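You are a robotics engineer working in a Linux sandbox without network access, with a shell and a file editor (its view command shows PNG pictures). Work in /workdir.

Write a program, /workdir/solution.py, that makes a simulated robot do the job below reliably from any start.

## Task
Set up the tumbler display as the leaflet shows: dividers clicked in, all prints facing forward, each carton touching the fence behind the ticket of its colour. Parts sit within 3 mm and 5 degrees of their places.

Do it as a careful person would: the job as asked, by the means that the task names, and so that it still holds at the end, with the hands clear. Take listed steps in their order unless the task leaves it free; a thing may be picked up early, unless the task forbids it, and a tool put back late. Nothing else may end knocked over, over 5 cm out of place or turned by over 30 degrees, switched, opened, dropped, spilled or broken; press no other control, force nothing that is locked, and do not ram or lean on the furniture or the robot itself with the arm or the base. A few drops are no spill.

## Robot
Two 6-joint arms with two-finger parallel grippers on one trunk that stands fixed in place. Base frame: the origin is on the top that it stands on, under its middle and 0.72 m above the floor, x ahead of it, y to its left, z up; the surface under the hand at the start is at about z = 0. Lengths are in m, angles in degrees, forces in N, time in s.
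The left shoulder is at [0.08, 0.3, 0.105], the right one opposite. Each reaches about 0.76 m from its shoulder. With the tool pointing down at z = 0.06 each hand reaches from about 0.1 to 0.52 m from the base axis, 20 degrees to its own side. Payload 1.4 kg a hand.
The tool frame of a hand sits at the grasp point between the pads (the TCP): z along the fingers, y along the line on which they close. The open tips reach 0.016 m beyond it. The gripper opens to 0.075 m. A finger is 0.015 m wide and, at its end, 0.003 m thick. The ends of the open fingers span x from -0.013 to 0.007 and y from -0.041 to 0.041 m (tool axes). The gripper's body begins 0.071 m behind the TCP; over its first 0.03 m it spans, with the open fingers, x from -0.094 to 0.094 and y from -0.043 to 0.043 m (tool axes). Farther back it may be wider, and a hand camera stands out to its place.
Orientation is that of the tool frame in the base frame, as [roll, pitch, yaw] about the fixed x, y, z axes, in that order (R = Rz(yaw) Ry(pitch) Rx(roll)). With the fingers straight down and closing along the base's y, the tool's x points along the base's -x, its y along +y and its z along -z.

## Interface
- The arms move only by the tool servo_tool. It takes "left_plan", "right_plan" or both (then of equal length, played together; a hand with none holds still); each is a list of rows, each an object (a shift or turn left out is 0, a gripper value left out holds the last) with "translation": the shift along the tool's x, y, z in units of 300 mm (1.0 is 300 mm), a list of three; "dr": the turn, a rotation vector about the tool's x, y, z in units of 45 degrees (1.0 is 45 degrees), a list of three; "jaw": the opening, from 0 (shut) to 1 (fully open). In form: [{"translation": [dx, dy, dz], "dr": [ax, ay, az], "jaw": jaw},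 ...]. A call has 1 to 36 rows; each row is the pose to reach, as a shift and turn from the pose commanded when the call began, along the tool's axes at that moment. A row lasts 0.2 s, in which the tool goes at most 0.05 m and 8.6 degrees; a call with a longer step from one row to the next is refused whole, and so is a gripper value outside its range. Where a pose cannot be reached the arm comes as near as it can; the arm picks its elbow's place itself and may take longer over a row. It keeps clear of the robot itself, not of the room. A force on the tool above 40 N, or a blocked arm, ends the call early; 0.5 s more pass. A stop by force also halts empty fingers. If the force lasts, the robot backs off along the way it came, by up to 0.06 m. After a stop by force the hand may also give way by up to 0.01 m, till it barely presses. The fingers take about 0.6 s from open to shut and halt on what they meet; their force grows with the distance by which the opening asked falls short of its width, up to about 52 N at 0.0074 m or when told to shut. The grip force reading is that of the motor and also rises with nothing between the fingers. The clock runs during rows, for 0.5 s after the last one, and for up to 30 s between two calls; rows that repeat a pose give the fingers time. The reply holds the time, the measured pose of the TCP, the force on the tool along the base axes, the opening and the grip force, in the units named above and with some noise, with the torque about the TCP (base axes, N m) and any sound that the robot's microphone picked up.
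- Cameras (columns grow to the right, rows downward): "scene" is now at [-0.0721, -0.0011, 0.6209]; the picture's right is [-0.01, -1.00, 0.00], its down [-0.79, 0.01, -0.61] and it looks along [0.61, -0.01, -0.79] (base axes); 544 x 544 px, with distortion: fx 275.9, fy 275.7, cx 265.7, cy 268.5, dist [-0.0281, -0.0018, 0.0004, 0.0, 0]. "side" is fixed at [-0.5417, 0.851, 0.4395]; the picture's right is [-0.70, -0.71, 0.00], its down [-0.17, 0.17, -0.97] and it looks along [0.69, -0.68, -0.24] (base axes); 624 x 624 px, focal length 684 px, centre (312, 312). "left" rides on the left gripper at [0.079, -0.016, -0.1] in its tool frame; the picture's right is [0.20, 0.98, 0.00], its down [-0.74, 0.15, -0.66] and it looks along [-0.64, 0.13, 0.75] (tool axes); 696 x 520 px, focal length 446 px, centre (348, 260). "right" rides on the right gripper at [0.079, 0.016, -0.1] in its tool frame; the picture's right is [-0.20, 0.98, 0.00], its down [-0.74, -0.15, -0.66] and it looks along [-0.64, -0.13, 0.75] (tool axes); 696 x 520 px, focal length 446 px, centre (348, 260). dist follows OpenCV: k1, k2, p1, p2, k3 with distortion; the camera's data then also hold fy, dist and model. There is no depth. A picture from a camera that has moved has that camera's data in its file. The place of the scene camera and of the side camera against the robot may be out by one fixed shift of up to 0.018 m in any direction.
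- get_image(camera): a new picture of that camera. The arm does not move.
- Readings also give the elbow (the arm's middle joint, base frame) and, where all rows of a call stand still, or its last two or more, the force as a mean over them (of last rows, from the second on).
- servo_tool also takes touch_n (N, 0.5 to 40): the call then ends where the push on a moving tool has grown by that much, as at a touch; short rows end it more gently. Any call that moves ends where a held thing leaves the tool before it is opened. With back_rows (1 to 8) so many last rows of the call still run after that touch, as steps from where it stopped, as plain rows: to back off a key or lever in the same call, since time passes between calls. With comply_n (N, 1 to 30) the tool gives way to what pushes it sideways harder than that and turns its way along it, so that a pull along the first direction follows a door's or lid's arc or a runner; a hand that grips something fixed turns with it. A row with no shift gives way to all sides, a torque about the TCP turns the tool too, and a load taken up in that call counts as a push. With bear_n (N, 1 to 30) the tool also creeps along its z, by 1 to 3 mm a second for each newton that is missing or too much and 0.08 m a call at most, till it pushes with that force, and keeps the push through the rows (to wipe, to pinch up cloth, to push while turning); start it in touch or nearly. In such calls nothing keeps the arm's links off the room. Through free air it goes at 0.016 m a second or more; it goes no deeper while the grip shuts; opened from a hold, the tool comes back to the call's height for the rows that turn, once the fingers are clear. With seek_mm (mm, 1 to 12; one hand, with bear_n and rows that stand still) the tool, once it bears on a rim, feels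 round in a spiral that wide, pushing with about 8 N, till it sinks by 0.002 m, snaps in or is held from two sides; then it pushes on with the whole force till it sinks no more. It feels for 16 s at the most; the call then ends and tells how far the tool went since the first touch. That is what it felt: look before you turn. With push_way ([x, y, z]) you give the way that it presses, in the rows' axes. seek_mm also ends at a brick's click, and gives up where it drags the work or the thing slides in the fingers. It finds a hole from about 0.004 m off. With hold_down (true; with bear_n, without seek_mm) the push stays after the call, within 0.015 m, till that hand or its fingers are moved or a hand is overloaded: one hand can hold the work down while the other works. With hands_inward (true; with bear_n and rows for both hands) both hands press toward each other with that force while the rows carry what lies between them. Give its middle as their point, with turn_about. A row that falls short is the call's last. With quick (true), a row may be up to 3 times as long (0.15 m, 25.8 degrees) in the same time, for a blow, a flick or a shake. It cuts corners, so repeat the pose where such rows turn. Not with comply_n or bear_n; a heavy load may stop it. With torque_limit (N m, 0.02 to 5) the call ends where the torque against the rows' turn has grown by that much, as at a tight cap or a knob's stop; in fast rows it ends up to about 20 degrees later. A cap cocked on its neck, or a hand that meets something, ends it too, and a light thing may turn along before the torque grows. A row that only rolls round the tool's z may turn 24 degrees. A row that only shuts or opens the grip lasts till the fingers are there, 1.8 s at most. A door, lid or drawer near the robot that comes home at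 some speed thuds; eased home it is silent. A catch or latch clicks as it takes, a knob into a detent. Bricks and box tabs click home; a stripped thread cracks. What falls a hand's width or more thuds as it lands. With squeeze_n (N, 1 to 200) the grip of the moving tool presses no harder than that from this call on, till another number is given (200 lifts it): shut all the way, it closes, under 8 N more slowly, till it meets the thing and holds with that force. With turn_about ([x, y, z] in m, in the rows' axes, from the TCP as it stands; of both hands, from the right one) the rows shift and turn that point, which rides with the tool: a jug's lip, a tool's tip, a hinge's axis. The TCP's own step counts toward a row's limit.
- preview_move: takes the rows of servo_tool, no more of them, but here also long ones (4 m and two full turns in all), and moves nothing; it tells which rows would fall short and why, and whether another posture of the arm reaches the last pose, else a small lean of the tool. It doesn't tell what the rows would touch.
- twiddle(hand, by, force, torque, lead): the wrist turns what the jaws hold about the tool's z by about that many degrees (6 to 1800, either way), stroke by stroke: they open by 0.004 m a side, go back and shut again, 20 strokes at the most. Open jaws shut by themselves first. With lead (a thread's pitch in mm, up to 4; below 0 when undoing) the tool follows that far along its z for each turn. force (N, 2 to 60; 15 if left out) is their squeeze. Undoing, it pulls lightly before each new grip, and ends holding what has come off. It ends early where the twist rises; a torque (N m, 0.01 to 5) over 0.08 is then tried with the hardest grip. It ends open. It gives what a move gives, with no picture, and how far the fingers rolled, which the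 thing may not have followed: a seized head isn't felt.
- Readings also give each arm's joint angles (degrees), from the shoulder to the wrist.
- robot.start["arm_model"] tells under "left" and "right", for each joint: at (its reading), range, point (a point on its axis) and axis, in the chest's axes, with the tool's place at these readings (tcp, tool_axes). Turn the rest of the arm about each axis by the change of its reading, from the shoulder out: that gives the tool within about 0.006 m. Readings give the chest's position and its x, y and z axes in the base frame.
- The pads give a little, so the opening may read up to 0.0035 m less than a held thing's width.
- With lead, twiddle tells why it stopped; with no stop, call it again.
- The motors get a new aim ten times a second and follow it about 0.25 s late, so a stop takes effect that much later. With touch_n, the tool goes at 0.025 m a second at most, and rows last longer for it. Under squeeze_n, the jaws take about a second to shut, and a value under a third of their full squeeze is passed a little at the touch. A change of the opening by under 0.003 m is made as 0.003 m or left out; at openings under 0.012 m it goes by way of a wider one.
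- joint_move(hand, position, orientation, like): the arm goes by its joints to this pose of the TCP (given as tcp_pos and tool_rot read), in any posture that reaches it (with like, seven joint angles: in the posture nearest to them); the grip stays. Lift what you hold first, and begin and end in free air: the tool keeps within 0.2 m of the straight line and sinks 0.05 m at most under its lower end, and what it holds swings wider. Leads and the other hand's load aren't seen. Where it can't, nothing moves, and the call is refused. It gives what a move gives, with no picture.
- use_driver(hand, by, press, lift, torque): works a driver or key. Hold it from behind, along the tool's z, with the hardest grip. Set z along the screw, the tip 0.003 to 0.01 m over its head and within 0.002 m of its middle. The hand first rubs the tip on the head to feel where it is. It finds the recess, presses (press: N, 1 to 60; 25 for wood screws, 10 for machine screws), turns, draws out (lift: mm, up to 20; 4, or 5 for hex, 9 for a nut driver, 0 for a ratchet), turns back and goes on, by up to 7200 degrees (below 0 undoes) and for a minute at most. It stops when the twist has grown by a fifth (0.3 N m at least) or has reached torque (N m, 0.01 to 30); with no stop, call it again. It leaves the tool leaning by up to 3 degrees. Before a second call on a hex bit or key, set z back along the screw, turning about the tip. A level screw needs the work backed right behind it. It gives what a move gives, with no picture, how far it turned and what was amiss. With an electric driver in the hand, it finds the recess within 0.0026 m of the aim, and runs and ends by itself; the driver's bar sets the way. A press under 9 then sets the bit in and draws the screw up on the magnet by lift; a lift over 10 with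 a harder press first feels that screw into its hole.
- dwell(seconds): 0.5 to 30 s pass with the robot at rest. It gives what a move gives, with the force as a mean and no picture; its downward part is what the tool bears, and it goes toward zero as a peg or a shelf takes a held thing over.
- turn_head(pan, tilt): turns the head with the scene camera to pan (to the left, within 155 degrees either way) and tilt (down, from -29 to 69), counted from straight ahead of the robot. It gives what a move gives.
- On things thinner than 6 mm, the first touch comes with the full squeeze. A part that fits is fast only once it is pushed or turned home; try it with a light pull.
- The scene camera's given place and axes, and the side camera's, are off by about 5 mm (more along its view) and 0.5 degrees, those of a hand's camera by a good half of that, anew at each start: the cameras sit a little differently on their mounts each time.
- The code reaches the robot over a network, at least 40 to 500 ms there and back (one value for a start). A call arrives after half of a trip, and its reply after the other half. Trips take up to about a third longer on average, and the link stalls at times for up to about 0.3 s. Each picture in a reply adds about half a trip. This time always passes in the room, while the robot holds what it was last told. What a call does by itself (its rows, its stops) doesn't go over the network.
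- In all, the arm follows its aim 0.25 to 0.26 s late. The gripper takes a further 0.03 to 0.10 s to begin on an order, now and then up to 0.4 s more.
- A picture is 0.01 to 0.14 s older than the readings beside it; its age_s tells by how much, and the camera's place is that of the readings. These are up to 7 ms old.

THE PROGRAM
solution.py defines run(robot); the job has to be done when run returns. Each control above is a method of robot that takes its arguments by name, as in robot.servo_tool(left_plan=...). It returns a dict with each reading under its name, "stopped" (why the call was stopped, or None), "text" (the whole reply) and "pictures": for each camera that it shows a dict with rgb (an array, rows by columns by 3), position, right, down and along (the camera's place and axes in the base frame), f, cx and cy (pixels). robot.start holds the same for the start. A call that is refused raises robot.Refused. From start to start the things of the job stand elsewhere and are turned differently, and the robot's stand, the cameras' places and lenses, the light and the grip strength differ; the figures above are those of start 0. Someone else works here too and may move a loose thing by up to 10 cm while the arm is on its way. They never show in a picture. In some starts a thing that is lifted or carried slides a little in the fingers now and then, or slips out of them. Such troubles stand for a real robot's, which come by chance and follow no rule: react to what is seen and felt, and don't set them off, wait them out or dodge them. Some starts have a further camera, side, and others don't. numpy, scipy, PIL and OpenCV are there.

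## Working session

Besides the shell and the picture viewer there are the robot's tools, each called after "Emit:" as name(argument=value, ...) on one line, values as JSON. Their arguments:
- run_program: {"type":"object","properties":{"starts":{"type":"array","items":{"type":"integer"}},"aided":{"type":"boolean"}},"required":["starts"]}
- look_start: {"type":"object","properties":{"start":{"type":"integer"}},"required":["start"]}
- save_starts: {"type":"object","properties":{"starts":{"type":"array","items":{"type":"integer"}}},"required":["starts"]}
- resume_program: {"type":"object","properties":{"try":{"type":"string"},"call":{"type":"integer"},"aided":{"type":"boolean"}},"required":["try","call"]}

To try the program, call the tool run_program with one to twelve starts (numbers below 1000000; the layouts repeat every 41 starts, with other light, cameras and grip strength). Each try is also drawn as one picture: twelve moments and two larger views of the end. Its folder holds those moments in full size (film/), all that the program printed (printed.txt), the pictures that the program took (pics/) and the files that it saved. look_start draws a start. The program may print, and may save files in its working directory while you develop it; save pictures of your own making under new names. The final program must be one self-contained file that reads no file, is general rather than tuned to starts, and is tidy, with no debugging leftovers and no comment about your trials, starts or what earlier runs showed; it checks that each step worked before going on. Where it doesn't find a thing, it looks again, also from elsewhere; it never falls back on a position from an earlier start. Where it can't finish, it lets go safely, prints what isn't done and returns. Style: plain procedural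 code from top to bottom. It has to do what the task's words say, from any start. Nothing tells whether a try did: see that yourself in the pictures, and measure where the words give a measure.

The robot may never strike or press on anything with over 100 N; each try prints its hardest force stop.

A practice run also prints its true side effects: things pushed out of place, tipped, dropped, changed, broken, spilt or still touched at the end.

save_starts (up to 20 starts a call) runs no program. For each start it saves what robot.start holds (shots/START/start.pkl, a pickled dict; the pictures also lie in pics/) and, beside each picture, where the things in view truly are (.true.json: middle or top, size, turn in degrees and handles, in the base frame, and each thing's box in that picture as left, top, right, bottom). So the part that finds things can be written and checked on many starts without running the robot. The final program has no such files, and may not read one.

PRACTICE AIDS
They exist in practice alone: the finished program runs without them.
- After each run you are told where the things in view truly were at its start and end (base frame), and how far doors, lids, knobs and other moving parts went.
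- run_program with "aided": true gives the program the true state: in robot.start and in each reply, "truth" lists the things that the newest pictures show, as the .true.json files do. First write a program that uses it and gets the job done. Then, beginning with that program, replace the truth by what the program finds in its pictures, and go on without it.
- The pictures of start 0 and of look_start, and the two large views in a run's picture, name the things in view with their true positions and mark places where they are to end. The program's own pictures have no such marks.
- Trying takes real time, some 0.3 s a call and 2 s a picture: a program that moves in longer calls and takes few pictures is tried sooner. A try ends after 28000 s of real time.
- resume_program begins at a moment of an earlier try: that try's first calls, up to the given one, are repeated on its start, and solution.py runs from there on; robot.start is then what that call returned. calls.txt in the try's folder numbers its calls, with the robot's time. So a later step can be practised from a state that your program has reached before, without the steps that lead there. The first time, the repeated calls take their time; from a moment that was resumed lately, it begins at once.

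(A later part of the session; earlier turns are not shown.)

```bash
cd /workdir; cat src/h_parts.py src/i_cartons.py
```

```text
# ---------------------------------------------------------------- taking and setting the parts
# The thing 'place' is where the held part is to go: on the deck, or back in its rack.

CARTON_SQUEEZE = 9


def lose(name):
    THINGS[name]['lost'] = True
    raise Trouble(f'the {name} is not where it was')


def upright(name):
    """A thing's pose, but for the lean of a small plate in its slot: closing fingers take that out."""
    T = pose_of(name)
    return T if THINGS[name]['kind'] == 'header' else place(*T[:2, 3], yaw_of(T), T[2, 3])


def close_on(hand, name, chosen, thickness):
    """Comes up to a thing, looking as it goes, and grips it with the chosen grasp. Gives that grasp's pose."""
    kind, base = THINGS[name]['kind'], THINGS[name]['on']
    grasp, _, away = (part[chosen] for part in GRASPS[kind])
    travel(hand, ik(hand, upright(name) @ grasp @ away), HANDLING[kind]['opening'])
    doubt(name, IN_SLOT if base else ON_TABLE)
    for ahead in (0.5, 0):
        if name not in look([hand], *[base] * bool(base), name):
            lose(name)
        ARMS[hand]['away'] = shift(*away[:3, 3] * (1 - ahead))
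        if glide(hand, [upright(name) @ grasp @ shift(*away[:3, 3] * k) for k in (ahead + 0.4, ahead)]):
            raise Trouble(f'the hand met something on its way to the {name}')
    stop = grip(hand, 0, CARTON_SQUEEZE if kind == 'carton' else 200)
    DEV.say('  gripped', ARMS[hand]['width'], f(inv(pose_of(name) @ grasp) @ pose_of(hand)))  #D
    if stop or not max(EMPTY, thickness - 0.0035) < ARMS[hand]['width'] < thickness + 0.002:
        grip(hand, HANDLING[kind]['opening'])
        lose(name)
    return grasp


def let_go(hand, opening):
    """Opens the fingers and draws the hand back the way it came."""
    grip(hand, opening)
    away, ARMS[hand]['away'] = ARMS[hand]['away'], None
    glide(hand, [pose_of(hand) @ away])


def take(hand, name, chosen):
    """Takes a part with this grasp and lifts it out."""
    kind = THINGS[name]['kind']
    THINGS[name]['tried'][HANDS.index(hand), 0, chosen] += 0.15 * (kind != 'carton')
    grasp = close_on(hand, name, chosen, SIZE[kind][1] * MM)
    start = upright(name)
    lift = HANDLING[kind]['lift'] + (kind in ('header', 'carton') and THINGS[name]['on'] == 'deck') * 0.02
    x, _, z, _, pitch, _ = twist(inv(grasp) @ inv(start) @ pose_of(hand))
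    held = grasp @ shift(x, 0, z) @ turn(1, pitch)
    set_thing(name, hand, inv(held), [0] * 6, retries=0)
    if glide(hand, [start @ shift(z=lift) @ held]):
        raise Trouble(f'the {name} did not come out')
    slid(name, (2.5, 0.3, 2.5, 0.5, 2, 0.5))
    look([hand], name)


def tool_for(name, T):
    """The tool's pose with a held part at the pose T against its place."""
    return pose_of('place') @ T @ inv(THINGS[name]['at'])


def put(hand, name, stages, end=0, step=0.003):
    """Takes a held part through stages against its place: a pose each, and the force (N)
    with which the middle or an end of its foot is to push there."""
    foot, stages = pose_of('place') @ shift(end * HANDLING[THINGS[name]['kind']]['foot'] / 2), stages[:1] + stages
    stop = glide(hand, [tool_for(name, T) for T, _ in stages], step, [push(force, foot) for _, force in stages], angle=1.2)
    if stop:
        raise Trouble(f'with the {name}: {stop}')


def offset(name, end=0):
    """Where the middle or an end of a part's foot is against its place, and how it is turned."""
    corner = shift(end * HANDLING[THINGS[name]['kind']]['foot'] / 2)
    return twist(inv(pose_of('place') @ corner) @ pose_of(name) @ corner)


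def measure(eyes, name, end=0):
    """Looks at a part and at what it is to go into, and gives its offset."""
    base = THINGS['place']['on']
    if THINGS[name]['on'] in HANDS:
        slid(name, IN_HAND)
    found = look(eyes, base, name)
    for thing in (base, name):
        if thing not in found and thing not in look({*eyes, 'scene'}, thing):
            lose(thing)
    DEV.say('  offset', f(offset(name, end)), 'sd', f(np.sqrt(np.diag(doubt_between(name, base, pose_of(name))))), [ARMS[h]['force'] for h in HANDS if riders_of(h)])  #D
    DEV.check(name)  #D
    return offset(name, end)


def hover(hand, name, T):
    """Brings a held part to a pose against its place and the other hand to where it sees that.
    Gives the cameras to look with."""
    travel(hand, ik(hand, tool_for(name, T)))
    watching = watch(other(hand), name, THINGS['place']['on'])
    return [other(hand)] * watching + [hand] + ['scene'] * (name == 'header' or not watching)


def feel(hand, name, end, pose_for, at, way, most, load=0.0, far=0.012, drop=1.0):
    """Slides a corner of a held part from a point along a way, bearing down with a load (N), until it has gone far,
    has dropped by so much, or holds against the most push. Gives where it got to and whether it was held."""
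    way, start, force = np.array(way), offset(name, end)[:3], 0.0
    now = start
    for _ in range(30):
        aim = at + way * ((now - at) @ way + 0.0015)
        put(hand, name, [(pose_for(aim), force * way - (0, 0, load))], end)
        before, now = now, offset(name, end)[:3]
        gone = (now - before) @ way
        force = max(0.0, force + 0.5 * (gone < 0.0007) - 0.4 * (gone > 0.0025))
        DEV.trail.append(np.r_[now / MM, force])  #D
        if force > most or (now - start) @ way > far or start[2] - now[2] > drop:
            break
    DEV.felt(way, start, force > most)  #D
    return now, force > most


def find_slot(hand, name):
    """Lowers one corner of a held plate beside its slot, and feels for the slot and then for its end.
    The place is moved to where it was felt. Gives that end and the side that the plate leans to."""
    kind, goal, rim = THINGS[name]['kind'], THINGS['place']['at'], THINGS['place']['depth']
    ways = [(end, side) for end in (-1, 1) for side in (-1, 1) if kind != 'ticket' or side < 0]
    q = ik(hand, np.array([[tool_for(name, entering(kind, *way, (0, 0, z))) for way in ways] for z in (rim + 0.02, rim - 0.005)]))
    room = np.minimum(clearance(hand, q, hand_balls(hand, 0.004), obstacles()) / MM, slack(q)).min(0)
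    liking = np.sign(inv(THINGS[name]['at'])[0, 3]) + 2 * goal[1, 0]
    end, side = ways[(np.minimum(room, 12) + [liking * end for end, _ in ways]).argmax()]
    DEV.say('  ways', g(room), end, side)  #D
    pose_for, inset = partial(entering, kind, end, side), 0.005 - 0.002 * (end * goal[1, 0] < -0.5)
    eyes = hover(hand, name, pose_for((-end * inset, -side * 0.003, rim + 0.03)))
    for back, load in ((0.0035, 1.5), (0.006, 2), (0.002, 2.5), (0.0045, 3)):
        measure(eyes, name, end)
        at = np.array([-end * inset, -side * back, rim + 0.007])
        glide(hand, [tool_for(name, pose_for(at + (0, 0, z))) for z in (0.006, 0.003)], 0.005)
        measure(eyes, name, end)
        settle(hand, tool_for(name, pose_for(at)), (pose_of('place') @ shift(end * HANDLING[kind]['foot'] / 2))[:3, 3] + (0, 0, at[2]))
        top, rests = feel(hand, name, end, pose_for, at, (0, 0, -1), 1.6, far=0.014)
        at[2] = top[2] - 0.001
        now = feel(hand, name, end, pose_for, at, (0, side, 0), 4, load, back + 0.005, 0.002)[0] if rests else top
        if now[2] < top[2] - 0.0012:
            at[1:] = now[1], top[2] - HANDLING[kind]['deep']
            now, stops = feel(hand, name, end, pose_for, at, (end, 0, 0), 3, 0.6, inset + 0.007)
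            put(hand, name, [(pose_for((now[0], *at[1:])), (0, 0, -0.6))], end)
            now = offset(name, end)[:3]
            DEV.say('  felt', f(now - (0, 0, rim)), 'top', f(top - (0, 0, rim)), stops)  #D
            if stops and now[2] < top[2] - 0.0012:
                THINGS['place']['at'] = goal @ shift(now[0] - end * 0.0008, now[1], top[2] - rim)
                return eyes, end, side
        glide(hand, [shift(z=rim + 0.014 - offset(name, end)[2]) @ pose_of(hand)], 0.005)
    raise Trouble(f'the {name} does not find its slot')


def check_seat(name, hands):
    """Takes a close look at a part that was set in, and tells whether it sits right."""
    kind, thing = THINGS[name]['kind'], THINGS[name]
    set_thing('place', thing['on'], thing['home'], [0] * 6)
    set_thing(name, thing['on'], thing['home'], (3, 3, 1, 1, 1, 3) if kind == 'carton' else (1, 0.7, 3, 3.5, 1.5, 0.4))
    if not any(inspect(name, [hand], kind != 'carton') for hand in hands):
        lose(name)
    DEV.say('  seat', name, f(offset(name)))  #D
    DEV.check(name)  #D
    return (np.abs(offset(name)) <= np.array(HANDLING[kind]['within']) * np.repeat([MM, DEG], 3)).all()


def release(hand, name):
    """Lets a part go in its place and checks that it sits there."""
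    set_thing(name, THINGS['place']['on'], THINGS[name]['home'], IN_SLOT)
    let_go(hand, HANDLING[THINGS[name]['kind']]['loose'])
    if not check_seat(name, [hand, other(hand)]):
        raise Trouble(f'the {name} does not sit right')


def insert(hand, name):
    """Sets a held plate into its slot and presses it home; a divider must click. The fence is left with its foot
    against the front of the slot, so that the cartons will stand it upright."""
    kind, rim = THINGS[name]['kind'], THINGS['place']['depth']
    ARMS[hand]['heard'] = ''
    _, end, side = find_slot(hand, name)
    put(hand, name, [(entering(kind, end, side, (end * 0.001, 0, rim - deep), tilt, lean), (end * 2, 0, -1.5))
                     for deep, tilt, lean in ((0.006, 1, 1), (0.006, 1, 0), (0.008, 0, 0))] + [(np.eye(4), (0, 0, -2))], end)
    DEV.say('  level', f(offset(name)))  #D
    if max(offset(name, end)[2] for end in (-1, 1)) > rim - 0.001:
        raise Trouble(f'the {name} sticks on the rim of its slot')
    clicks, before = kind == 'divider' and THINGS['place']['on'] == 'deck', 2
    for force in (12, 18, 24, 30, 35) if clicks else (4, 7, 11):
        put(hand, name, [(np.eye(4), (0, 0, -before)), (np.eye(4), (0, 0, -force))])
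        DEV.say('  press', force, f(offset(name)), ARMS[hand]['force'], [x for x in ARMS[hand]['heard'].splitlines() if 'heard' in x])  #D
        before, home = force, 'snap' in ARMS[hand]['heard'] if clicks else offset(name)[2] < 0.001
        if home:
            break
    rest = turn(0, -3.5 * DEG * THINGS['place']['at'][1, 1] * (kind == 'fence'))
    put(hand, name, [(np.eye(4), (0, 0, -before)), (rest, (0, 0, -1)), (rest, (0, 0, 0))], step=0.006)
    if not home and (clicks or offset(name)[2] > rim / 2):
        raise Trouble(f'the {name} does not go home')
    release(hand, name)


def insert_ticket(hand, name):
    """Puts a ticket's foot into its slot, then nudges it with the opened fingers until it has dropped home
    and stands upright in the slot's play."""
    base, home, rim = THINGS['place']['on'], THINGS[name]['home'], THINGS['place']['depth']
    _, end, side = find_slot(hand, name)
    put(hand, name, [(entering('ticket', end, side, (end * 0.001, 0, rim - 0.004), tilt), (end * 1.5, 0, -1.2)) for tilt in (1, 0, 0)], end)
    DEV.say('  level', f(offset(name)))  #D
    if max(offset(name, end)[2] for end in (-1, 1)) > rim - 0.0008:
        raise Trouble(f'the {name} sticks on the rim of its slot')
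    put(hand, name, [(inv(pose_of('place')) @ pose_of(name), (0, 0, 0))])
    guide = TICKET_GUIDE @ inv(THINGS[name]['at'])
    set_thing(name, base, home, IN_SLOT)
    ARMS[hand]['away'] = inv(guide) @ shift(z=0.03) @ guide
    grip(hand, 0.008)
    for _ in range(3):
        goal = pose_of('place') @ guide
        glide(hand, [pose_of('place') @ shift(y=y) @ guide for y in (0.002, -0.002, 0.001, 0)], 0.002, opening=0.011)
        grip(hand, 0.007)
        for _ in range(4):
            settle(hand, goal, goal[:3, 3])
            set_thing(name, base, home, (0.7, 0.5, 3, 4, 1.5, 0.3))
            lean = twist(inv(home) @ THINGS[name]['at'])[3] if name in look([hand], base, name) else 0
            DEV.say('  lean', g(lean / DEG))  #D
            DEV.check(name)  #D
            if abs(lean) < 2.5 * DEG:
                break
            goal = shift(*pose_of('place')[:3, 1] * np.clip(lean * 0.03, -0.0025, 0.0025)) @ goal
        let_go(hand, 0.016)
        if check_seat(name, [hand, other(hand)]):
            return
        park(other(hand))
        travel(hand, ik(hand, pose_of('place') @ shift(z=0.03) @ guide), 0.02)
        look([hand], base, name)
        ARMS[hand]['away'] = inv(guide) @ shift(z=0.03) @ guide
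        glide(hand, [pose_of('place') @ shift(z=z) @ guide for z in (0.015, 0)], 0.004)
    let_go(hand, 0.016)
    if np.abs(offset(name)[:3]).max() > 0.003:
        raise Trouble(f'the {name} does not sit right')

# ---------------------------------------------------------------- the cartons


def free_places(name):
    """Poses for a carton on the bare table, clear of all else."""
    places = place(RANDOM.uniform(0.15, 0.48, 3000), RANDOM.uniform(-0.6, 0.6, 3000), RANDOM.uniform(-np.pi, np.pi, 3000))
    places = places[gap(carry(places, spots([0], [0], (10, 120))), 0.04, obstacles(name)[1:]) > 0.035]
    view, round_it = take_view('scene'), carry(places, spots((-55, 0, 55), (-55, 0, 55), [1]))
    seen = visible(view, round_it.reshape(-1, 3)).reshape(-1, 9)
    bare = pixel(painted(view, ['table', 'wood']), project(view, carry(inv(pose_of(view['camera'])), round_it)))
    return places[(seen & ~bare).sum(1) < 2][:250]


def free_spot(name, goal):
    """A pose on the table to which a hand can bring a carton: one from which a hand can take it on to its goal,
    or without a goal, one that is out of the deck's way. Also gives the score of the worse of those grasps."""
    places = free_places(name)
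    first = grasp_scores(name, pose_of(name)[None], places).max((0, 2))
    second = first if goal is None else np.maximum(grasp_scores(name, places, goal[None]).max((0, 2)), -3)
    far = norm(places[:, :2, 3] - pose_of('deck')[:2, 3], axis=1)
    k = (first + second + (8 * np.minimum(far, 0.45) if goal is None else -far)).argmax()
    return places[k], min(first[k], second[k])


def set_down(hand, name, spot):
    """Stands a held carton on a spot of the table."""
    travel(hand, ik(hand, spot @ shift(z=0.035) @ inv(THINGS[name]['at'])))
    slid(name, IN_HAND)
    look([hand, 'scene'], name)
    glide(hand, [spot @ shift(z=z) @ inv(THINGS[name]['at']) for z in (0.03, 0.004, -0.004)], 0.004)
    DEV.say('  set', f(inv(spot) @ pose_of(name)), ARMS[hand]['force'])  #D
    glide(hand, [pose_of(hand)])
    here = pose_of(name)
    set_thing(name, None, place(*here[:2, 3], yaw_of(here)), (4, 4, 0.1, 0, 0, 3))
    let_go(hand, HANDLING['carton']['loose'])
    if not look([hand, 'scene'], name):
        lose(name)


def move_carton(name, spot):
    _, hand, grasp, _ = best_grasp(name, spot[None])
    DEV.say('TURN', name, hand, f(spot))  #D
    park(other(hand))
    take(hand, name, grasp)
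    set_down(hand, name, spot)


def shelve(hand, name):
    """Lowers a held carton into its lane, one edge first, and slides it up to the fence, foot first."""
    pose_for = partial(entering, 'carton', 1, 1)
    eyes = hover(hand, name, pose_for((0.011, 0.008, 0.075), lean=0))
    measure(eyes, name)
    if THINGS[name]['votes'].argmax():
        raise Trouble(f'the {name} faces the wrong way')
    for x in (-0.003, -0.006, 0):
        glide(hand, [tool_for(name, pose_for((x, 0.008, z), lean=0)) for z in (0.06, 0.056)], 0.005)
        measure(eyes, name)
        settle(hand, tool_for(name, pose_for((x, 0.008, 0.052), lean=0)), pose_of('place')[:3, 3] + (0, 0, 0.052))
        put(hand, name, [(pose_for((x, 0.008, z), tilt, 0), (0, 0, 0)) for x, z, tilt in
                         ((x, 0.052, 1), (x, 0.0415, 1), (0.004, 0.0405, 1), (0.004, 0.039, 0), (0.001, 0.035, 0))])
        miss = measure(eyes, name)
        if miss[2] < 0.0415 and abs(miss[4]) < 4 * DEG:
            break
    else:
        raise Trouble(f'the {name} does not find its lane')
    glide(hand, [tool_for(name, pose_for((0, 0.008, z), 0)) for z in (0.034, 0.007)], 0.005)
    measure(eyes, name)
    push_up(hand, name)
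    release(hand, name)


def push_up(hand, name):
    """Feels for the deck under a held carton and then for the fence before it."""
    pose_for, at = partial(entering, 'carton', 0, 1, tilt=0), np.array([0, 0.008, 0.007])
    settle(hand, tool_for(name, pose_for(at)), pose_of('place')[:3, 3])
    at[2] = feel(hand, name, 0, pose_for, at, (0, 0, -1), 1.4, far=0.013)[0][2] + 0.001
    at[1] = feel(hand, name, 0, pose_for, at, (0, -1, 0), 2, far=0.016)[0][1]
    put(hand, name, [(pose_for(at - (0, 0, z), lean=lean), (0, -force, -down)) for z, lean, force, down in
                     ((0.001, 1, 1, 0.5), (0.002, 0, 0.5, 1), (0.002, 0, 0, 1))], step=0.002)
    DEV.say('  pushed', f(offset(name)))  #D
    DEV.check(name)  #D
```

```bash
cd /workdir; cat src/b_shapes.py src/m_steps.py src/z_run.py src/f_looking.py
```

```text
# ---------------------------------------------------------------- shapes of the things
# In mm, in a frame at the middle of a thing's foot: x along it, z up, its front toward -y.

SIZE = {'deck': (250, 172, 18), 'header': (210, 4, 190), 'divider': (108, 4, 56), 'fence': (210, 3, 36),
        'ticket': (48, 3, 38), 'carton': (56, 56, 125)}
RIDGE = ((224, 12, 38), (0, 72, 0))
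# Slots in the deck: middle, length along x and y, and height of the rim.
DECK_SLOTS = ([(0, 72, 211.4, 5.2, 38), (0, -52, 211.6, 4.2, 18)]
              + [(x, 8, 5.2, 81.2, 18) for x in (-99, -33, 33, 99)] + [(x, -75, 49.3, 4.2, 18) for x in (-66, 0, 66)])


def ring(x, y, length, width, z):
    corners = [(x + a * length / 2, y + b * width / 2, z) for a, b in ((-1, -1), (1, -1), (1, 1), (-1, 1))]
    return [(corners[i - 1], corners[i]) for i in range(4)]


def box_edges(size, at=(0, 0, 0)):
    low, high = ring(at[0], at[1], *size[:2], at[2]), ring(at[0], at[1], *size[:2], at[2] + size[2])
    return low + high + [(a[0], b[0]) for a, b in zip(low, high)]


def shape(edges, blocks, step=4, darks=()):
    """Points along the edges with their directions, and the solid blocks.
    A dark edge has a dark hollow to its left, seen from above."""
    points, ways, dark = [], [], []
    for k, (a, b) in enumerate(np.array(list(edges) + list(darks), float)):
        n = max(1, int(norm(b - a) / step))
        points += [a + (b - a) * (i + 0.5) / n for i in range(n)]
        ways += [(b - a) / norm(b - a)] * n
        dark += [k >= len(edges)] * n
    return {'points': np.array(points) * MM, 'ways': np.array(ways), 'dark': np.array(dark), 'blocks': blocks}


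def plate(size, radius=0, tab=None):
    """An upright plate with round upper corners, which may stand on a tab (length, height)."""
    length, thick, height = size
    foot, low = tab or (length, 0)
    half = [(0, 0), (foot / 2, 0), (foot / 2, low), (length / 2, low)]
    half += [(length / 2 - radius * (1 - np.cos(a)), height - radius * (1 - np.sin(a))) for a in np.arange(4) * 30 * DEG]
    half.append((0, height))
    lines = [(a, b) for a, b in zip(half, half[1:]) if a != b]
    edges = [((k * a[0], y, a[1]), (k * b[0], y, b[1])) for a, b in lines for k in (-1, 1) for y in (-thick / 2, thick / 2)]
    corners = {half[1], half[3], half[-2]} - ({half[-2]} if radius else set())
    edges += [((k * x, -thick / 2, z), (k * x, thick / 2, z)) for x, z in corners for k in (-1, 1)]
    blocks = [((min(foot, length - 2 * radius), thick, height), (0, 0, 0)),
              ((length, thick, height - low - radius), (0, 0, low))]
    return shape(edges, blocks[:2 if radius else 1], 2 + length / 100)


def joined(parts):
    """One shape for several, each at its pose."""
    return {'points': np.vstack([carry(T, part['points']) for part, T in parts]),
            'ways': np.vstack([part['ways'] @ T[:3, :3].T for part, T in parts]),
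            'dark': np.concatenate([part['dark'] for part, _ in parts])}


def block(size, at=(0, 0, 0)):
    return shape(box_edges(size, at), [(size, at)], 3)


SHAPES = {
    'deck': shape(box_edges(SIZE['deck']) + box_edges((224, 12, 20), (0, 72, 18)) + [((-125, -64, 18), (125, -64, 18))],
                  [(SIZE['deck'], (0, 0, 0)), RIDGE], 5, sum((ring(*slot) for slot in DECK_SLOTS), [])),
    'header': plate(SIZE['header']),
    'divider': plate(SIZE['divider'], 11.5, (80, 10)),
    'fence': plate(SIZE['fence'], 5),
    'ticket': plate(SIZE['ticket']),
    'carton': block(SIZE['carton']),
    'header rack': block((227, 71, 21), (0, -22.5, 0)),
    'divider rack': block((100, 150, 15.5)),
    'ticket rack': block((192, 26, 15)),
    'leaflet stand': shape([((-210, 0, 0), (210, 0, 0))], []),
    'leaflet': block((420, 3, 306)),
    'spot': shape(ring(0, 0, 200, 200, 20) + ring(0, 0, 70, 70, 20), []),
}

# Room that the arms stay out of: what stands behind the header's rack and behind the leaflet isn't known.
KEEP_OUT = {'header rack': [((700, 400, 150), (-100, 320, 0))], 'leaflet': [((420, 250, 306), (0, 125, 0))]}
LEAFLET_LEAN = turn(0, -30 * DEG)
# The parts that stand in each rack, with the places of their slots.
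RACKS = {'header rack': {'header': shift(z=0.005), 'fence': shift(0, -0.046, 0.005)},
         'divider rack': {f'divider {k + 1}': shift(0, 0.04 * k - 0.06, 0.006) for k in range(4)},
         'ticket rack': {f'ticket {k + 1}': shift(0.062 * (k - 1), 0, 0.005) for k in range(3)},
         'leaflet stand': {'leaflet': LEAFLET_LEAN}}


# ---------------------------------------------------------------- the steps


def held():
    """The hands that hold a part, each with that part."""
    return [(hand, name) for hand in HANDS for name in riders_of(hand)]


def ease_of_held(hand, name, places):
    """How easily a held part gets to each of these places with the grip that the hand has on it."""
    kind, grasp = THINGS[name]['kind'], (inv(THINGS[name]['at'])[None], 0, ARMS[hand]['away'][None])
    return ease(hand, setting(kind, places[:, None], grasp), HANDLING[kind]['loose'], obstacles(), PRESS.get(kind))[:, 0]


def set_in(hand, name, base, goal, depth):
    set_thing('place', base, goal, [0] * 6, depth=depth)
    THINGS[name]['home'] = goal
    park(other(hand))
    {'carton': shelve, 'ticket': insert_ticket}.get(THINGS[name]['kind'], insert)(hand, name)


def put_back(hand, name):
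    """Puts a held part back: a carton on the table, a plate in its rack."""
    DEV.say('PUT BACK', name)  #D
    for rack, slots in RACKS.items():
        if name in slots:
            return set_in(hand, name, rack, slots[name], SHAPES[rack]['blocks'][0][0][2] * MM - slots[name][2, 3])
    places = free_places(name)
    return set_down(hand, name, places[ease_of_held(hand, name, places).argmax()])


def fetch(kind, x):
    """Takes a part for a step. A carton that no grasp brings straight to its place is turned on the table first."""
    goals = homes(kind, x)
    for name in parts_for(kind, x) * 3 * (kind == 'carton'):
        if not face_front(name):
            inspect(name, nearer_first(pose_of(name)[:3, 3]), True)
    for turns in range(4):
        plans = {name: best_grasp(name, pose_of('deck') @ goals) for name in parts_for(kind, x)}
        name = max(plans, key=lambda name: plans[name][0] + 9 * (THINGS[name]['on'] == 'deck'))
        score, hand, chosen, _ = plans[name]
        if kind != 'carton' or score > 0.5 or turns == 3:
            break
        spot, better = free_spot(name, pose_of('deck') @ goals[0])
        if better <= score + 0.2:
            break
        move_carton(name, spot)
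    DEV.say('PLAN', name, x, score, hand, f(GRASPS[kind][0][chosen]))  #D
    if score < -1:
        raise Trouble(f'no hand can bring the {name} to its place')
    park(other(hand))
    take(hand, name, chosen)


def check_table():
    """Looks whether the loose things still stand where they were, and finds them again if they don't."""
    view = take_view('scene')
    for name in ['deck', 'leaflet stand'] + CARTONS:
        if name in THINGS and THINGS[name]['on'] is None and not locate(view, name):
            THINGS[name]['lost'] |= visible(view, carry(pose_of(name), marks_of(name)[0][1])).mean() > 0.5
    survey()


def do_step(steps):
    """Does the first of these steps of the leaflet."""
    kind, x = steps[0]
    goals = homes(kind, x)
    check_table()
    for hand, name in held():
        if kind == 'carton':
            face_front(name)
        THINGS[name]['retries'] += 1
        if (name not in parts_for(kind, x) or THINGS[name]['retries'] > 2
                or ease_of_held(hand, name, pose_of('deck') @ goals).max() <= 0):
            put_back(hand, name)
    if not held():
        arrange(steps)
        fetch(kind, x)
    hand, name = held()[0]
    set_in(hand, name, 'deck', goals[ease_of_held(hand, name, pose_of('deck') @ goals).argmax()], HANDLING[kind]['depth'])
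    THINGS[name]['done'] = True
    DEV.say('DONE', name, f(offset(name)))  #D


def get_clear(hand):
    """Takes a hand away from where it was working, with what it holds, and parks it."""
    arm = ARMS[hand]
    arm['aim'] = arm['q']
    with suppress(Trouble):
        for name in riders_of(hand):
            glide(hand, [shift(z=max(0.005, 0.06 - pose_of(name)[2, 3])) @ pose_of(hand)])
        if not riders_of(hand) and arm['away'] is not None:
            let_go(hand, min(OPENING, arm['width'] + 0.015))
    park(hand)


def recover():
    """Gets the hands clear after something went wrong, and finds again what is lost."""
    WORLD['unknown'] = []
    for hand in sorted(HANDS, key=lambda hand: ARMS[hand]['away'] is not None):
        get_clear(hand)
    for _, name in held():
        THINGS[name]['lost'] = False
        slid(name, SLID)
    check_table()
    for name in [name for name, thing in THINGS.items() if thing.get('lost') and name not in missing()]:
        doubt(name, (3, 1, 5, 5, 3, 1))
        for hands in (nearer_first(pose_of(name)[:3, 3]), nearer_first(pose_of(name)[:3, 3])[::-1]):
            if THINGS[name]['lost'] and inspect(name, hands):
                THINGS[name]['lost'] = False


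def persist(action, *arguments):
    """Does something, and after trouble tries it again."""
    for attempt in range(8):
        try:
            if attempt:
                recover()
            return action(*arguments)
        except (Trouble, WORLD['robot'].Refused) as trouble:
            print('Trouble:', trouble)
            last = trouble
    raise Trouble(last)

def run(robot):
    begin(robot)
    steps = list(STEPS)
    with suppress(Trouble):
        for hand in HANDS:
            drive(hand, way_up(hand), 0.025, 7)
            calibrate(hand)
        persist(get_to_know)
        while steps:
            persist(do_step, steps)
            steps.pop(0)
    for hand, name in held():
        with suppress(Trouble):
            persist(put_back, hand, name)
    for hand in HANDS:
        with suppress(Trouble):
            get_clear(hand)
    print('Not done: ' + ', '.join(f'the {kind} at {x} mm' for kind, x in steps) if steps else 'The display is set up.')
# ---------------------------------------------------------------- looking at things


def look(eyes, *names):
    """Looks for these things with these cameras, the best view of each first; gives those that were found."""
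    views, found = [take_view(eye) for eye in eyes], set()
    for name in names:
        for view in sorted(views, key=lambda view: blur(view, pose_of(view['camera']), name, boxes_of(THINGS))):
            if locate(view, name):
                found.add(name)
                if 'votes' in THINGS[name]:
                    read_print(view, name)
    return found


def blur(view, camera, name, boxes, balls=None):
    """About how many mm a thing's pose stays in doubt after a picture from a camera at this pose."""
    here, model = pose_of(name), THINGS[name]['shape']
    T = inv(camera) @ here
    some = {key: model[key][::1 + len(model['points']) // 300] for key in ('points', 'ways')}
    k, uv, normals = in_sight(view, some, T, [(to_box @ here, half) for to_box, half in boxes])
    points = carry(T, some['points'][k])
    if balls is not None:
        centres, rays = carry(inv(camera), balls[0]), points / norm(points, axis=1)[:, None]
        along = np.clip(rays @ centres.T, 0, norm(points, axis=1)[:, None])
        free = (norm(along[..., None] * rays[:, None] - centres, axis=-1) > balls[1] + 0.005).all(1)
        points, normals = points[free], normals[free]
    a = np.c_[normals, -(normals * points[:, :2]).sum(1) / points[:, 2]] * view['K'][0, 0] / points[:, 2:] * MM
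    J = np.c_[a, np.cross(points - T[:3, 3], a) / 0.06]
    return np.trace(inv(J.T @ J / (1 + len(J) / 150) + np.eye(6) / 100)) ** 0.5 + 0.2 * len(some['points']) / (len(J) + 5)


def watch(hand, *names, faces=False):
    """Takes a hand to where its camera has a good, safe view of these things, and with faces of the front or
    the back of the first. Tells whether there is such a place."""
    target = carry(pose_of(names[0]), THINGS[names[0]]['shape']['points']).mean(0)[None]
    q = RANDOM.uniform(LOW + 10 * DEG, HIGH - 10 * DEG, (100000, 6))
    q[:, 0] = np.arctan2(*(target[0] - BASE[hand])[1::-1]) + RANDOM.uniform(-1, 1, len(q))
    q[:, 3] = np.clip(RANDOM.uniform(90, 210, len(q)) * DEG - q[:, 1] - q[:, 2], LOW[3] + 0.15, HIGH[3] - 0.15)
    cameras = fk(hand, q) @ camera_mount(hand)
    x, y, z = carry(inv(cameras), target)[:, 0].T
    facing = np.abs((cameras[:, :3, 3] - target) @ pose_of(names[0])[:3, 1]) >= 0.5 * z * faces
    q = q[facing & (np.abs(x) < 0.45 * z) & (np.abs(y + 0.2 * z) < 0.3 * z) & (z > 0.16) & (z < 0.55)][:4000]
    room = clearance(hand, q, hand_balls(hand, OPENING), obstacles() + boxes_of(riders_of(other(hand))))
    room *= gap(*arm_balls(hand, q, hand_balls(hand, OPENING)), arm_boxes(other(hand), true_angles(other(hand)))) > 0.06
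    q = q[room > max(0.012, min(0.04, 0.7 * room.max(initial=0)))][:200]
    view = {'K': ARMS[hand]['K'], 'free': np.pad(np.full((480, 656), 9.0), 20)}
    mask_fingers(view, camera_mount(hand), OPENING)
    balls = arm_balls(other(hand), true_angles(other(hand)), hand_balls(other(hand), ARMS[other(hand)]['width']))
    boxes = [b for b in boxes_of(THINGS) if gap(target[None], 0, [b]) < 0.2]
    costs = [sum(blur(view, camera, name, boxes, balls) for name in names) for camera in fk(hand, q) @ camera_mount(hand)]
    costs += 0.15 * norm(q - true_angles(hand), axis=1)
    DEV.say('    watch', hand, names, len(q), g(np.sort(costs)[:3], 2))  #D
    if len(q):
        travel(hand, q[np.argmin(costs)], OPENING)
    return len(q) > 0
```

```bash
cd /workdir; cat src/g_grasps.py src/d_belief.py
```

```text
# ---------------------------------------------------------------- choosing grasps

# The steps of the leaflet: each part with its place along the deck, in mm.
LANES = {'yellow': -66, 'pink': 0, 'blue': 66}
STEPS = ([('header', 0)] + [('divider', x) for x in (-99, -33, 33, 99)] + [('fence', 0)]
         + [(kind, x) for kind in ('carton', 'ticket') for x in LANES.values()])
# For each kind of thing, in m and degrees: the opening to come with and to let go with, how far the hand stands
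# back, how far it lifts, the length of the foot, its depth in the deck, the tilt and lean to go in with and how
# deep, and by how many mm and degrees it may seem off its place in the end.
HANDLING = {
    'header': dict(opening=0.03, loose=0.016, back=0.06, lift=0.027, foot=0.21, depth=0.031, tilt=3.5, lean=5,
                   deep=0.006, within=(3, 3, 3, 5, 2, 3)),
    'divider': dict(opening=0.022, loose=0.014, back=0.045, lift=0.035, foot=0.08, depth=0.01, tilt=6, lean=7,
                    deep=0.006, within=(4, 4, 5, 7, 5, 5)),
    'fence': dict(opening=0.022, loose=0.012, back=0.04, lift=0.035, foot=0.21, depth=0.011, tilt=2.5, lean=6,
                  deep=0.006, within=(3, 3, 3, 8, 2, 3)),
    'ticket': dict(opening=0.02, loose=0.012, back=0.035, lift=0.035, foot=0.048, depth=0.011, tilt=7, lean=17,
                   deep=0.003, within=(3, 3, 3, 4, 5, 5)),
    'carton': dict(opening=0.075, loose=0.07, back=0.06, lift=0.03, foot=0.056, depth=0.0, tilt=9, lean=2.5,
                   within=(3.5, 2, 3, 5, 5, 4.5)),
    'deck': dict(opening=0.036, loose=0.03, back=0.04, lift=0.0)}

PRESS = {'divider': 26}


def homes(kind, x):
    """The place of a part on the deck; a plain part may go in either way round."""
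    y, rim = {'header': (72, 38), 'divider': (8, 18), 'fence': (-52, 18), 'ticket': (-75, 18), 'carton': (-22.5, 18)}[kind]
    turns = {'divider': [90, -90], 'fence': [0, 180]}.get(kind, [0])
    return place(x * MM, y * MM, np.array(turns) * DEG, rim * MM - HANDLING[kind]['depth'])


def parts_for(kind, x):
    """The parts that are still to be set and would do for a step."""
    return [name for name, thing in THINGS.items() if thing['kind'] == kind and not thing.get('done')
            and LANES.get(thing.get('colour'), x) == x]


def grasp_set(kind):
    """Poses of the tool on a thing, how much each is disliked, and the way back from it in the tool's axes.
    The deck is held by its ridge."""
    tilts = np.arange(-60, 61, 7.5)
    if kind == 'header':
        spots = [(x, 160, a) for x in np.linspace(-75, 75, 5) for a in tilts]
        spots += [(k * 80, z, k * a) for k in (-1, 1) for z in (70, 100, 130, 160) for a in np.arange(25, 101, 10)]
    else:
        xs, z = {'divider': (np.arange(-24, 25, 12), 38), 'fence': (np.arange(-82.5, 83, 16.5), 34), 'carton': ([0], 107),
                 'ticket': ([-6, 0, 6], 37), 'deck': (np.arange(-90, 91, 30), 38)}[kind]
        spots = [(x, z - 6 * abs(np.sin(a * DEG)) * (kind != 'deck'), a) for x in xs for a in tilts]
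    faces = np.arange(0, 360, 90 if kind == 'carton' else 180) * DEG
    poses = np.array([shift(y=RIDGE[1][1] * MM * (kind == 'deck')) @ turn(2, face) @ shift(x * MM, 0, z * MM)
                      @ turn(1, np.pi + a * DEG) for x, z, a in spots for face in faces])
    dislike = [abs(x) / SIZE[kind][0] + (a / 70) ** 2 * (0.2 if kind == 'header' else 1) for x, _, a in spots]
    body = hand_balls('right', 0)[FINGERS:] * (1, 0, 1, 1)
    free = gap(carry(poses, body[:, :3]), body[:, 3], [box(np.eye(4), SIZE[kind])]) > 0.003
    away = np.tile([0, 0, -HANDLING[kind]['back']], (len(poses), 1))
    aside = (kind == 'header') & (np.abs(poses[:, 0, 3]) > 0.078)
    away[aside] = poses[aside, 0, :3] * np.sign(poses[aside, :1, 3]) * 0.055
    return poses[free], np.repeat(dislike, len(faces))[free], shift(*away[free].T)


GRASPS = {kind: grasp_set(kind) for kind in HANDLING}


def entering(kind, end, side, at, tilt=1.0, lean=1.0):
    """The pose of a part against its place. It tilts to one end and leans to one side, so that one corner of its
    foot is the lowest; that corner is this far from where it is to end."""
    how = HANDLING[kind]
    corner = shift(end * how['foot'] / 2)
    return (corner @ shift(*at) @ turn(0, -side * lean * how['lean'] * DEG)
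            @ turn(1, end * tilt * how['tilt'] * DEG) @ inv(corner))


# A ticket goes in leaning forward, for the hand has no room before the cartons. Then the opened
# fingers stand it up, so that it drops home: they are where they would hold it in this pose.
TICKET_GUIDE = shift(0, -0.0025, 0.04) @ turn(0, 22 * DEG) @ shift(z=-0.03)


def taking(kind, T):
    """The poses that the tool passes to take a thing at T, for each grasp."""
    G = T @ GRASPS[kind][0]
    return np.stack([G, G @ GRASPS[kind][2], shift(z=HANDLING[kind]['lift']) @ G])


def setting(kind, T, grasps=None):
    """The poses that the tool passes to set a part into its place T, for each grasp."""
    if kind == 'carton':
        seated, above = np.eye(4), entering(kind, 1, 1, (0.003, 0.008, 0.06), lean=0)
    else:
        seated = TICKET_GUIDE if kind == 'ticket' else np.eye(4)
        above = entering(kind, 1, -1, (0, 0, 0.03 + HANDLING[kind]['depth']), 0, kind == 'ticket')
    G, _, away = grasps or GRASPS[kind]
    return np.stack([T @ seated @ G, T @ seated @ G @ away, T @ above @ G])


def ease(hand, poses, opening, boxes, press=0):
    """How easily the arm takes all poses along the first axis, and presses down in the first with a force:
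    from 0 (just) to 1; below 0 it can't."""
    q = ik(hand, poses)
    score = np.minimum((slack(q - ARMS[hand]['bias']).min(0) - 1) / 20, 1)
    some = score > 0
    if press and some.any():
        aim = q[0, some] - press * jacobian(hand, q[0, some])[:, 2] / STIFFNESS
        room = clearance(hand, aim, hand_balls(hand, 0)[FINGERS:], ROOM[1:], False) / 0.015
        score[some] = np.minimum(score[some], np.minimum(slack(aim - ARMS[hand]['bias']) / 10 + 0.2, room))
    if boxes and some.any():
        balls = hand_balls(hand, opening)
        body = clearance(hand, q[:, some], balls[FINGERS:], boxes, False) / 0.015
        fingers = (gap(carry(poses[:, some], balls[:FINGERS, :3]), balls[:FINGERS, 3], boxes) + 0.002) / 0.005
        score[some] = np.minimum(score[some], np.minimum(body, fingers).min(0))
    return score


def grasp_scores(name, sources, places):
    """For each hand, each pair of a source and a place, and each grasp: how well it brings a part there."""
    kind = THINGS[name]['kind']
    boxes, how = obstacles(name), HANDLING[kind]
    both = np.array([np.minimum(ease(hand, taking(kind, sources[:, None]), how['opening'], boxes),
                                ease(hand, setting(kind, places[:, None]), how['loose'], boxes, PRESS.get(kind)))
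                     for hand in HANDS])
    tried = THINGS[name].setdefault('tried', np.zeros((2, 1, both.shape[-1])))
    return np.where(both > 0, np.sqrt(np.abs(both)) - 0.5 * GRASPS[kind][1] - tried, -np.inf)


def best_grasp(name, places):
    """The score, hand, grasp and place with which a part gets most easily to one of these places (base frame)."""
    scores = grasp_scores(name, pose_of(name)[None], places)
    hand, k, grasp = np.unravel_index(scores.argmax(), scores.shape)
    return scores.max(), HANDS[hand], grasp, k

# ---------------------------------------------------------------- what is known of the room
# A Kalman filter holds the errors of the arms' joints and the poses of the cameras and the things.
# Each thing rides on another ('on'): on the table (None), a rack, the deck or a hand.

THINGS = {}
ARMS = {}
WORLD = {'robot': None, 'errors': np.zeros((0, 0)), 'unknown': []}
JOINT_ERRORS = np.array([0.8, 0.7, 1.2, 1.6, 1.4, 2.6]) * DEG
JOINT_DRIFT = np.array([0.2, 0.2, 0.25, 0.35, 0.35, 0.35]) * DEG
TOOL_DRIFT = 3.5 * MM
# Usual doubts, in mm along and degrees about the three axes.
IN_HAND = (1.0, 0.3, 1.0, 0.3, 1.0, 0.3)
SLID = (8, 0.3, 10, 0.5, 7, 0.5)
ON_TABLE = (2, 2, 0, 0, 0, 1.5)
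IN_SLOT = (0.5, 0.5, 0.5, 2.5, 0.5, 0.3)
# Mass (kg) and its middle for the links, by the frame that they ride in; how far each joint bends for a N m.
MASSES = {1: (1.5, (0, 0, 0.13)), 2: (1.0, (-0.02, 0, 0.13)), 3: (0.45, (-0.04, 0, 0.04)), 5: (0.9, (0, 0, 0.05))}
FLEX = np.array([0.05, 0.06, 0.2, 0.3, 0.5, 0.5]) * DEG


def new_slot():
    WORLD['errors'] = np.pad(WORLD['errors'], (0, 6))
    return slice(len(WORLD['errors']) - 6, len(WORLD['errors']))


def doubt(name, sizes):
    """Adds to the uncertainty of a thing: mm along and degrees about its own axes."""
    slot = THINGS[name]['slot']
    WORLD['errors'][slot, slot] += np.diag((np.array(sizes) * np.repeat([MM, DEG], 3)) ** 2)


def set_thing(name, on, at, sizes, **more):
    """Puts a thing at a pose on another, with this uncertainty."""
    if name not in THINGS:
        THINGS[name] = {'slot': new_slot(), 'shape': None, 'kind': None}
    THINGS[name].update(on=on, at=at, **more)
    WORLD['errors'][THINGS[name]['slot']] = WORLD['errors'][:, THINGS[name]['slot']] = 0
    doubt(name, sizes)


def move_to(name, on, sizes):
    """Lets a thing ride on another from now on."""
    set_thing(name, on, inv(pose_of(on)) @ pose_of(name), sizes)


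def displace(name, v, sizes):
    """Allows for a thing having been moved by about v, along and about its own axes."""
    THINGS[name]['at'] = THINGS[name]['at'] @ nudge(v)
    doubt(name, sizes)


def sag(hand, q):
    """How far the joints bend, unseen by their motors, under the arm's weight."""
    frames, J = joint_frames(hand, q), jacobian(hand, q)
    torque = np.zeros(np.shape(q))
    for k, (mass, middle) in MASSES.items():
        lever = carry(frames[k], np.array([middle])) - frames[6][..., None, :3, 3]
        rise = J[..., 2, :] + J[..., 3, :] * lever[..., 1] - J[..., 4, :] * lever[..., 0]
        torque -= 9.81 * mass * rise * (np.arange(6) <= k)
    return FLEX * torque


def true_angles(hand):
    return ARMS[hand]['q'] + ARMS[hand]['bias'] + sag(hand, ARMS[hand]['q'])


def motor_angles(hand, q):
    return q - ARMS[hand]['bias'] - sag(hand, q)


def pose_of(name):
    if name is None:
        return np.eye(4)
    if name in HANDS:
        return fk(name, true_angles(name))
    return pose_of(THINGS[name]['on']) @ THINGS[name]['at']


def outward(T):
    """Turns small shifts and turns in the frame T into those of the outer frame."""
    R = T[:3, :3]
    return np.block([[R, np.cross(T[:3, 3], R.T).T], [np.zeros((3, 3)), R]])


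def errors_of(name):
    """How each error in the filter shifts and turns a thing, in the base frame."""
    if name is None:
        return np.zeros((6, len(WORLD['errors'])))
    if name in HANDS:
        A = errors_of(None)
        A[:, ARMS[name]['slot']] = outward(shift(*pose_of(name)[:3, 3])) @ jacobian(name, true_angles(name))
        return A
    A = errors_of(THINGS[name]['on'])
    A[:, THINGS[name]['slot']] = outward(pose_of(name))
    return A


def doubt_between(name, on, T):
    """The covariance of a thing's pose against another, as shifts and turns in the frame T."""
    A = outward(inv(T)) @ (errors_of(name) - errors_of(on))
    return A @ WORLD['errors'] @ A.T


def boxes_of(names):
    return [box(pose_of(name), *part) for name in names if THINGS[name]['shape']
            for part in THINGS[name]['shape']['blocks']]


def riders_of(name):
    return [part for part, thing in THINGS.items() if thing['on'] == name and thing['kind']]


def slid(name, sizes):
    """Allows for a held part having moved between the pads, by mm and degrees along the tool's axes."""
    A, slot = outward(inv(THINGS[name]['at'])), THINGS[name]['slot']
    WORLD['errors'][slot, slot] += A @ np.diag((np.array(sizes) * np.repeat([MM, DEG], 3)) ** 2) @ A.T


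def locate(view, name, widely=True):
    """Looks for a thing in a view, near where it should be, and learns from it. Tells whether it is there.
    A held part counts as having slid if it fits clearly better that way."""
    camera, here = view['camera'], pose_of(name)
    T = inv(pose_of(camera)) @ here
    A = outward(inv(here)) @ (errors_of(name) - errors_of(camera))
    boxes = [(to_box @ here, half) for to_box, half in boxes_of(THINGS)]
    model = joined([(THINGS[name]['shape'], np.eye(4))]
                   + [(THINGS[part]['shape'], THINGS[part]['at']) for part in riders_of(name) if name != 'deck'])
    fits = []
    for sliding in (False, True):
        P = WORLD['errors'].copy()
        spread = np.linalg.cholesky(A @ P @ A.T + np.diag(np.repeat([0.05 * MM, 0.03 * DEG], 3) ** 2))
        z, info, share, seen = fit(view, model, T, spread, boxes) if widely else refine(view, model, T, spread, np.zeros(6), boxes)
        fits.append((share - (0.003 + 0.35 / (seen + 8)) * z @ z - sliding * (0.04 + 7 / (seen + 1)), P, spread, z, info, share, seen))
        if sliding or THINGS[name]['on'] not in HANDS or not THINGS[name]['kind'] or fits[0][0] > 0.88:
            break
        slid(name, SLID)
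    _, P, spread, z, info, share, seen = max(fits, key=lambda f: f[0])
    found = (share - 0.45) * seen ** 0.5 >= 1.6 and seen >= 18 and z @ z < 40
    WORLD['errors'] = fits[0][1]
    DEV.located(view, name + '~' * (P is not fits[0][1]), model, T, T @ nudge(spread @ z), boxes, share, seen, z, found)  #D
    if found:
        gain = P @ A.T @ inv(spread).T
        for _ in range(2):
            left = twist(inv(T) @ (T @ nudge(spread @ z))) - twist(inv(T) @ inv(pose_of(camera)) @ pose_of(name))
            change = gain @ np.linalg.solve(spread, left)
            for thing in THINGS.values():
                thing['at'] = thing['at'] @ nudge(change[thing['slot']])
            for arm in ARMS.values():
                arm['bias'] = arm['bias'] + change[arm['slot']]
        WORLD['errors'] = P - gain @ (np.eye(6) - inv(info)) @ gain.T
    return found


def take_view(eye):
    """A picture from the scene camera or from a hand's. The joints' errors drift as an arm moves."""
    view = make_view(WORLD['robot'].get_image(camera=eye)['pictures'][eye])
    view['camera'], view['bare'] = eye + ' camera', view['free'].copy()
    if eye in HANDS:
        ARMS[eye]['q'] = angles_near(eye, view['T'] @ inv(camera_mount(eye)), ARMS[eye]['q'])
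        mask_fingers(view, THINGS[view['camera']]['at'], ARMS[eye]['width'])
    else:
        THINGS['head']['at'] = view['T']
    for hand, arm in ARMS.items():
        moved = norm(arm['q'] - arm['seen']) / DEG
        J = jacobian(hand, arm['q'])
        spread = np.c_[np.diag(JOINT_DRIFT), np.linalg.solve(J.T @ J + 1e-4 * np.eye(6), J[:3].T) * TOOL_DRIFT * min(1, moved / 30)]
        WORLD['errors'][arm['slot'], arm['slot']] += spread @ spread.T * (0.15 * (moved > 0.2) + min(1, moved / 30))
        arm['seen'] = arm['q']
        if hand != eye:
            centres, radii = arm_balls(hand, true_angles(hand), hand_balls(hand, arm['width']))
            mask_balls(view, carry(inv(pose_of(view['camera'])), centres), radii)
    return view
```

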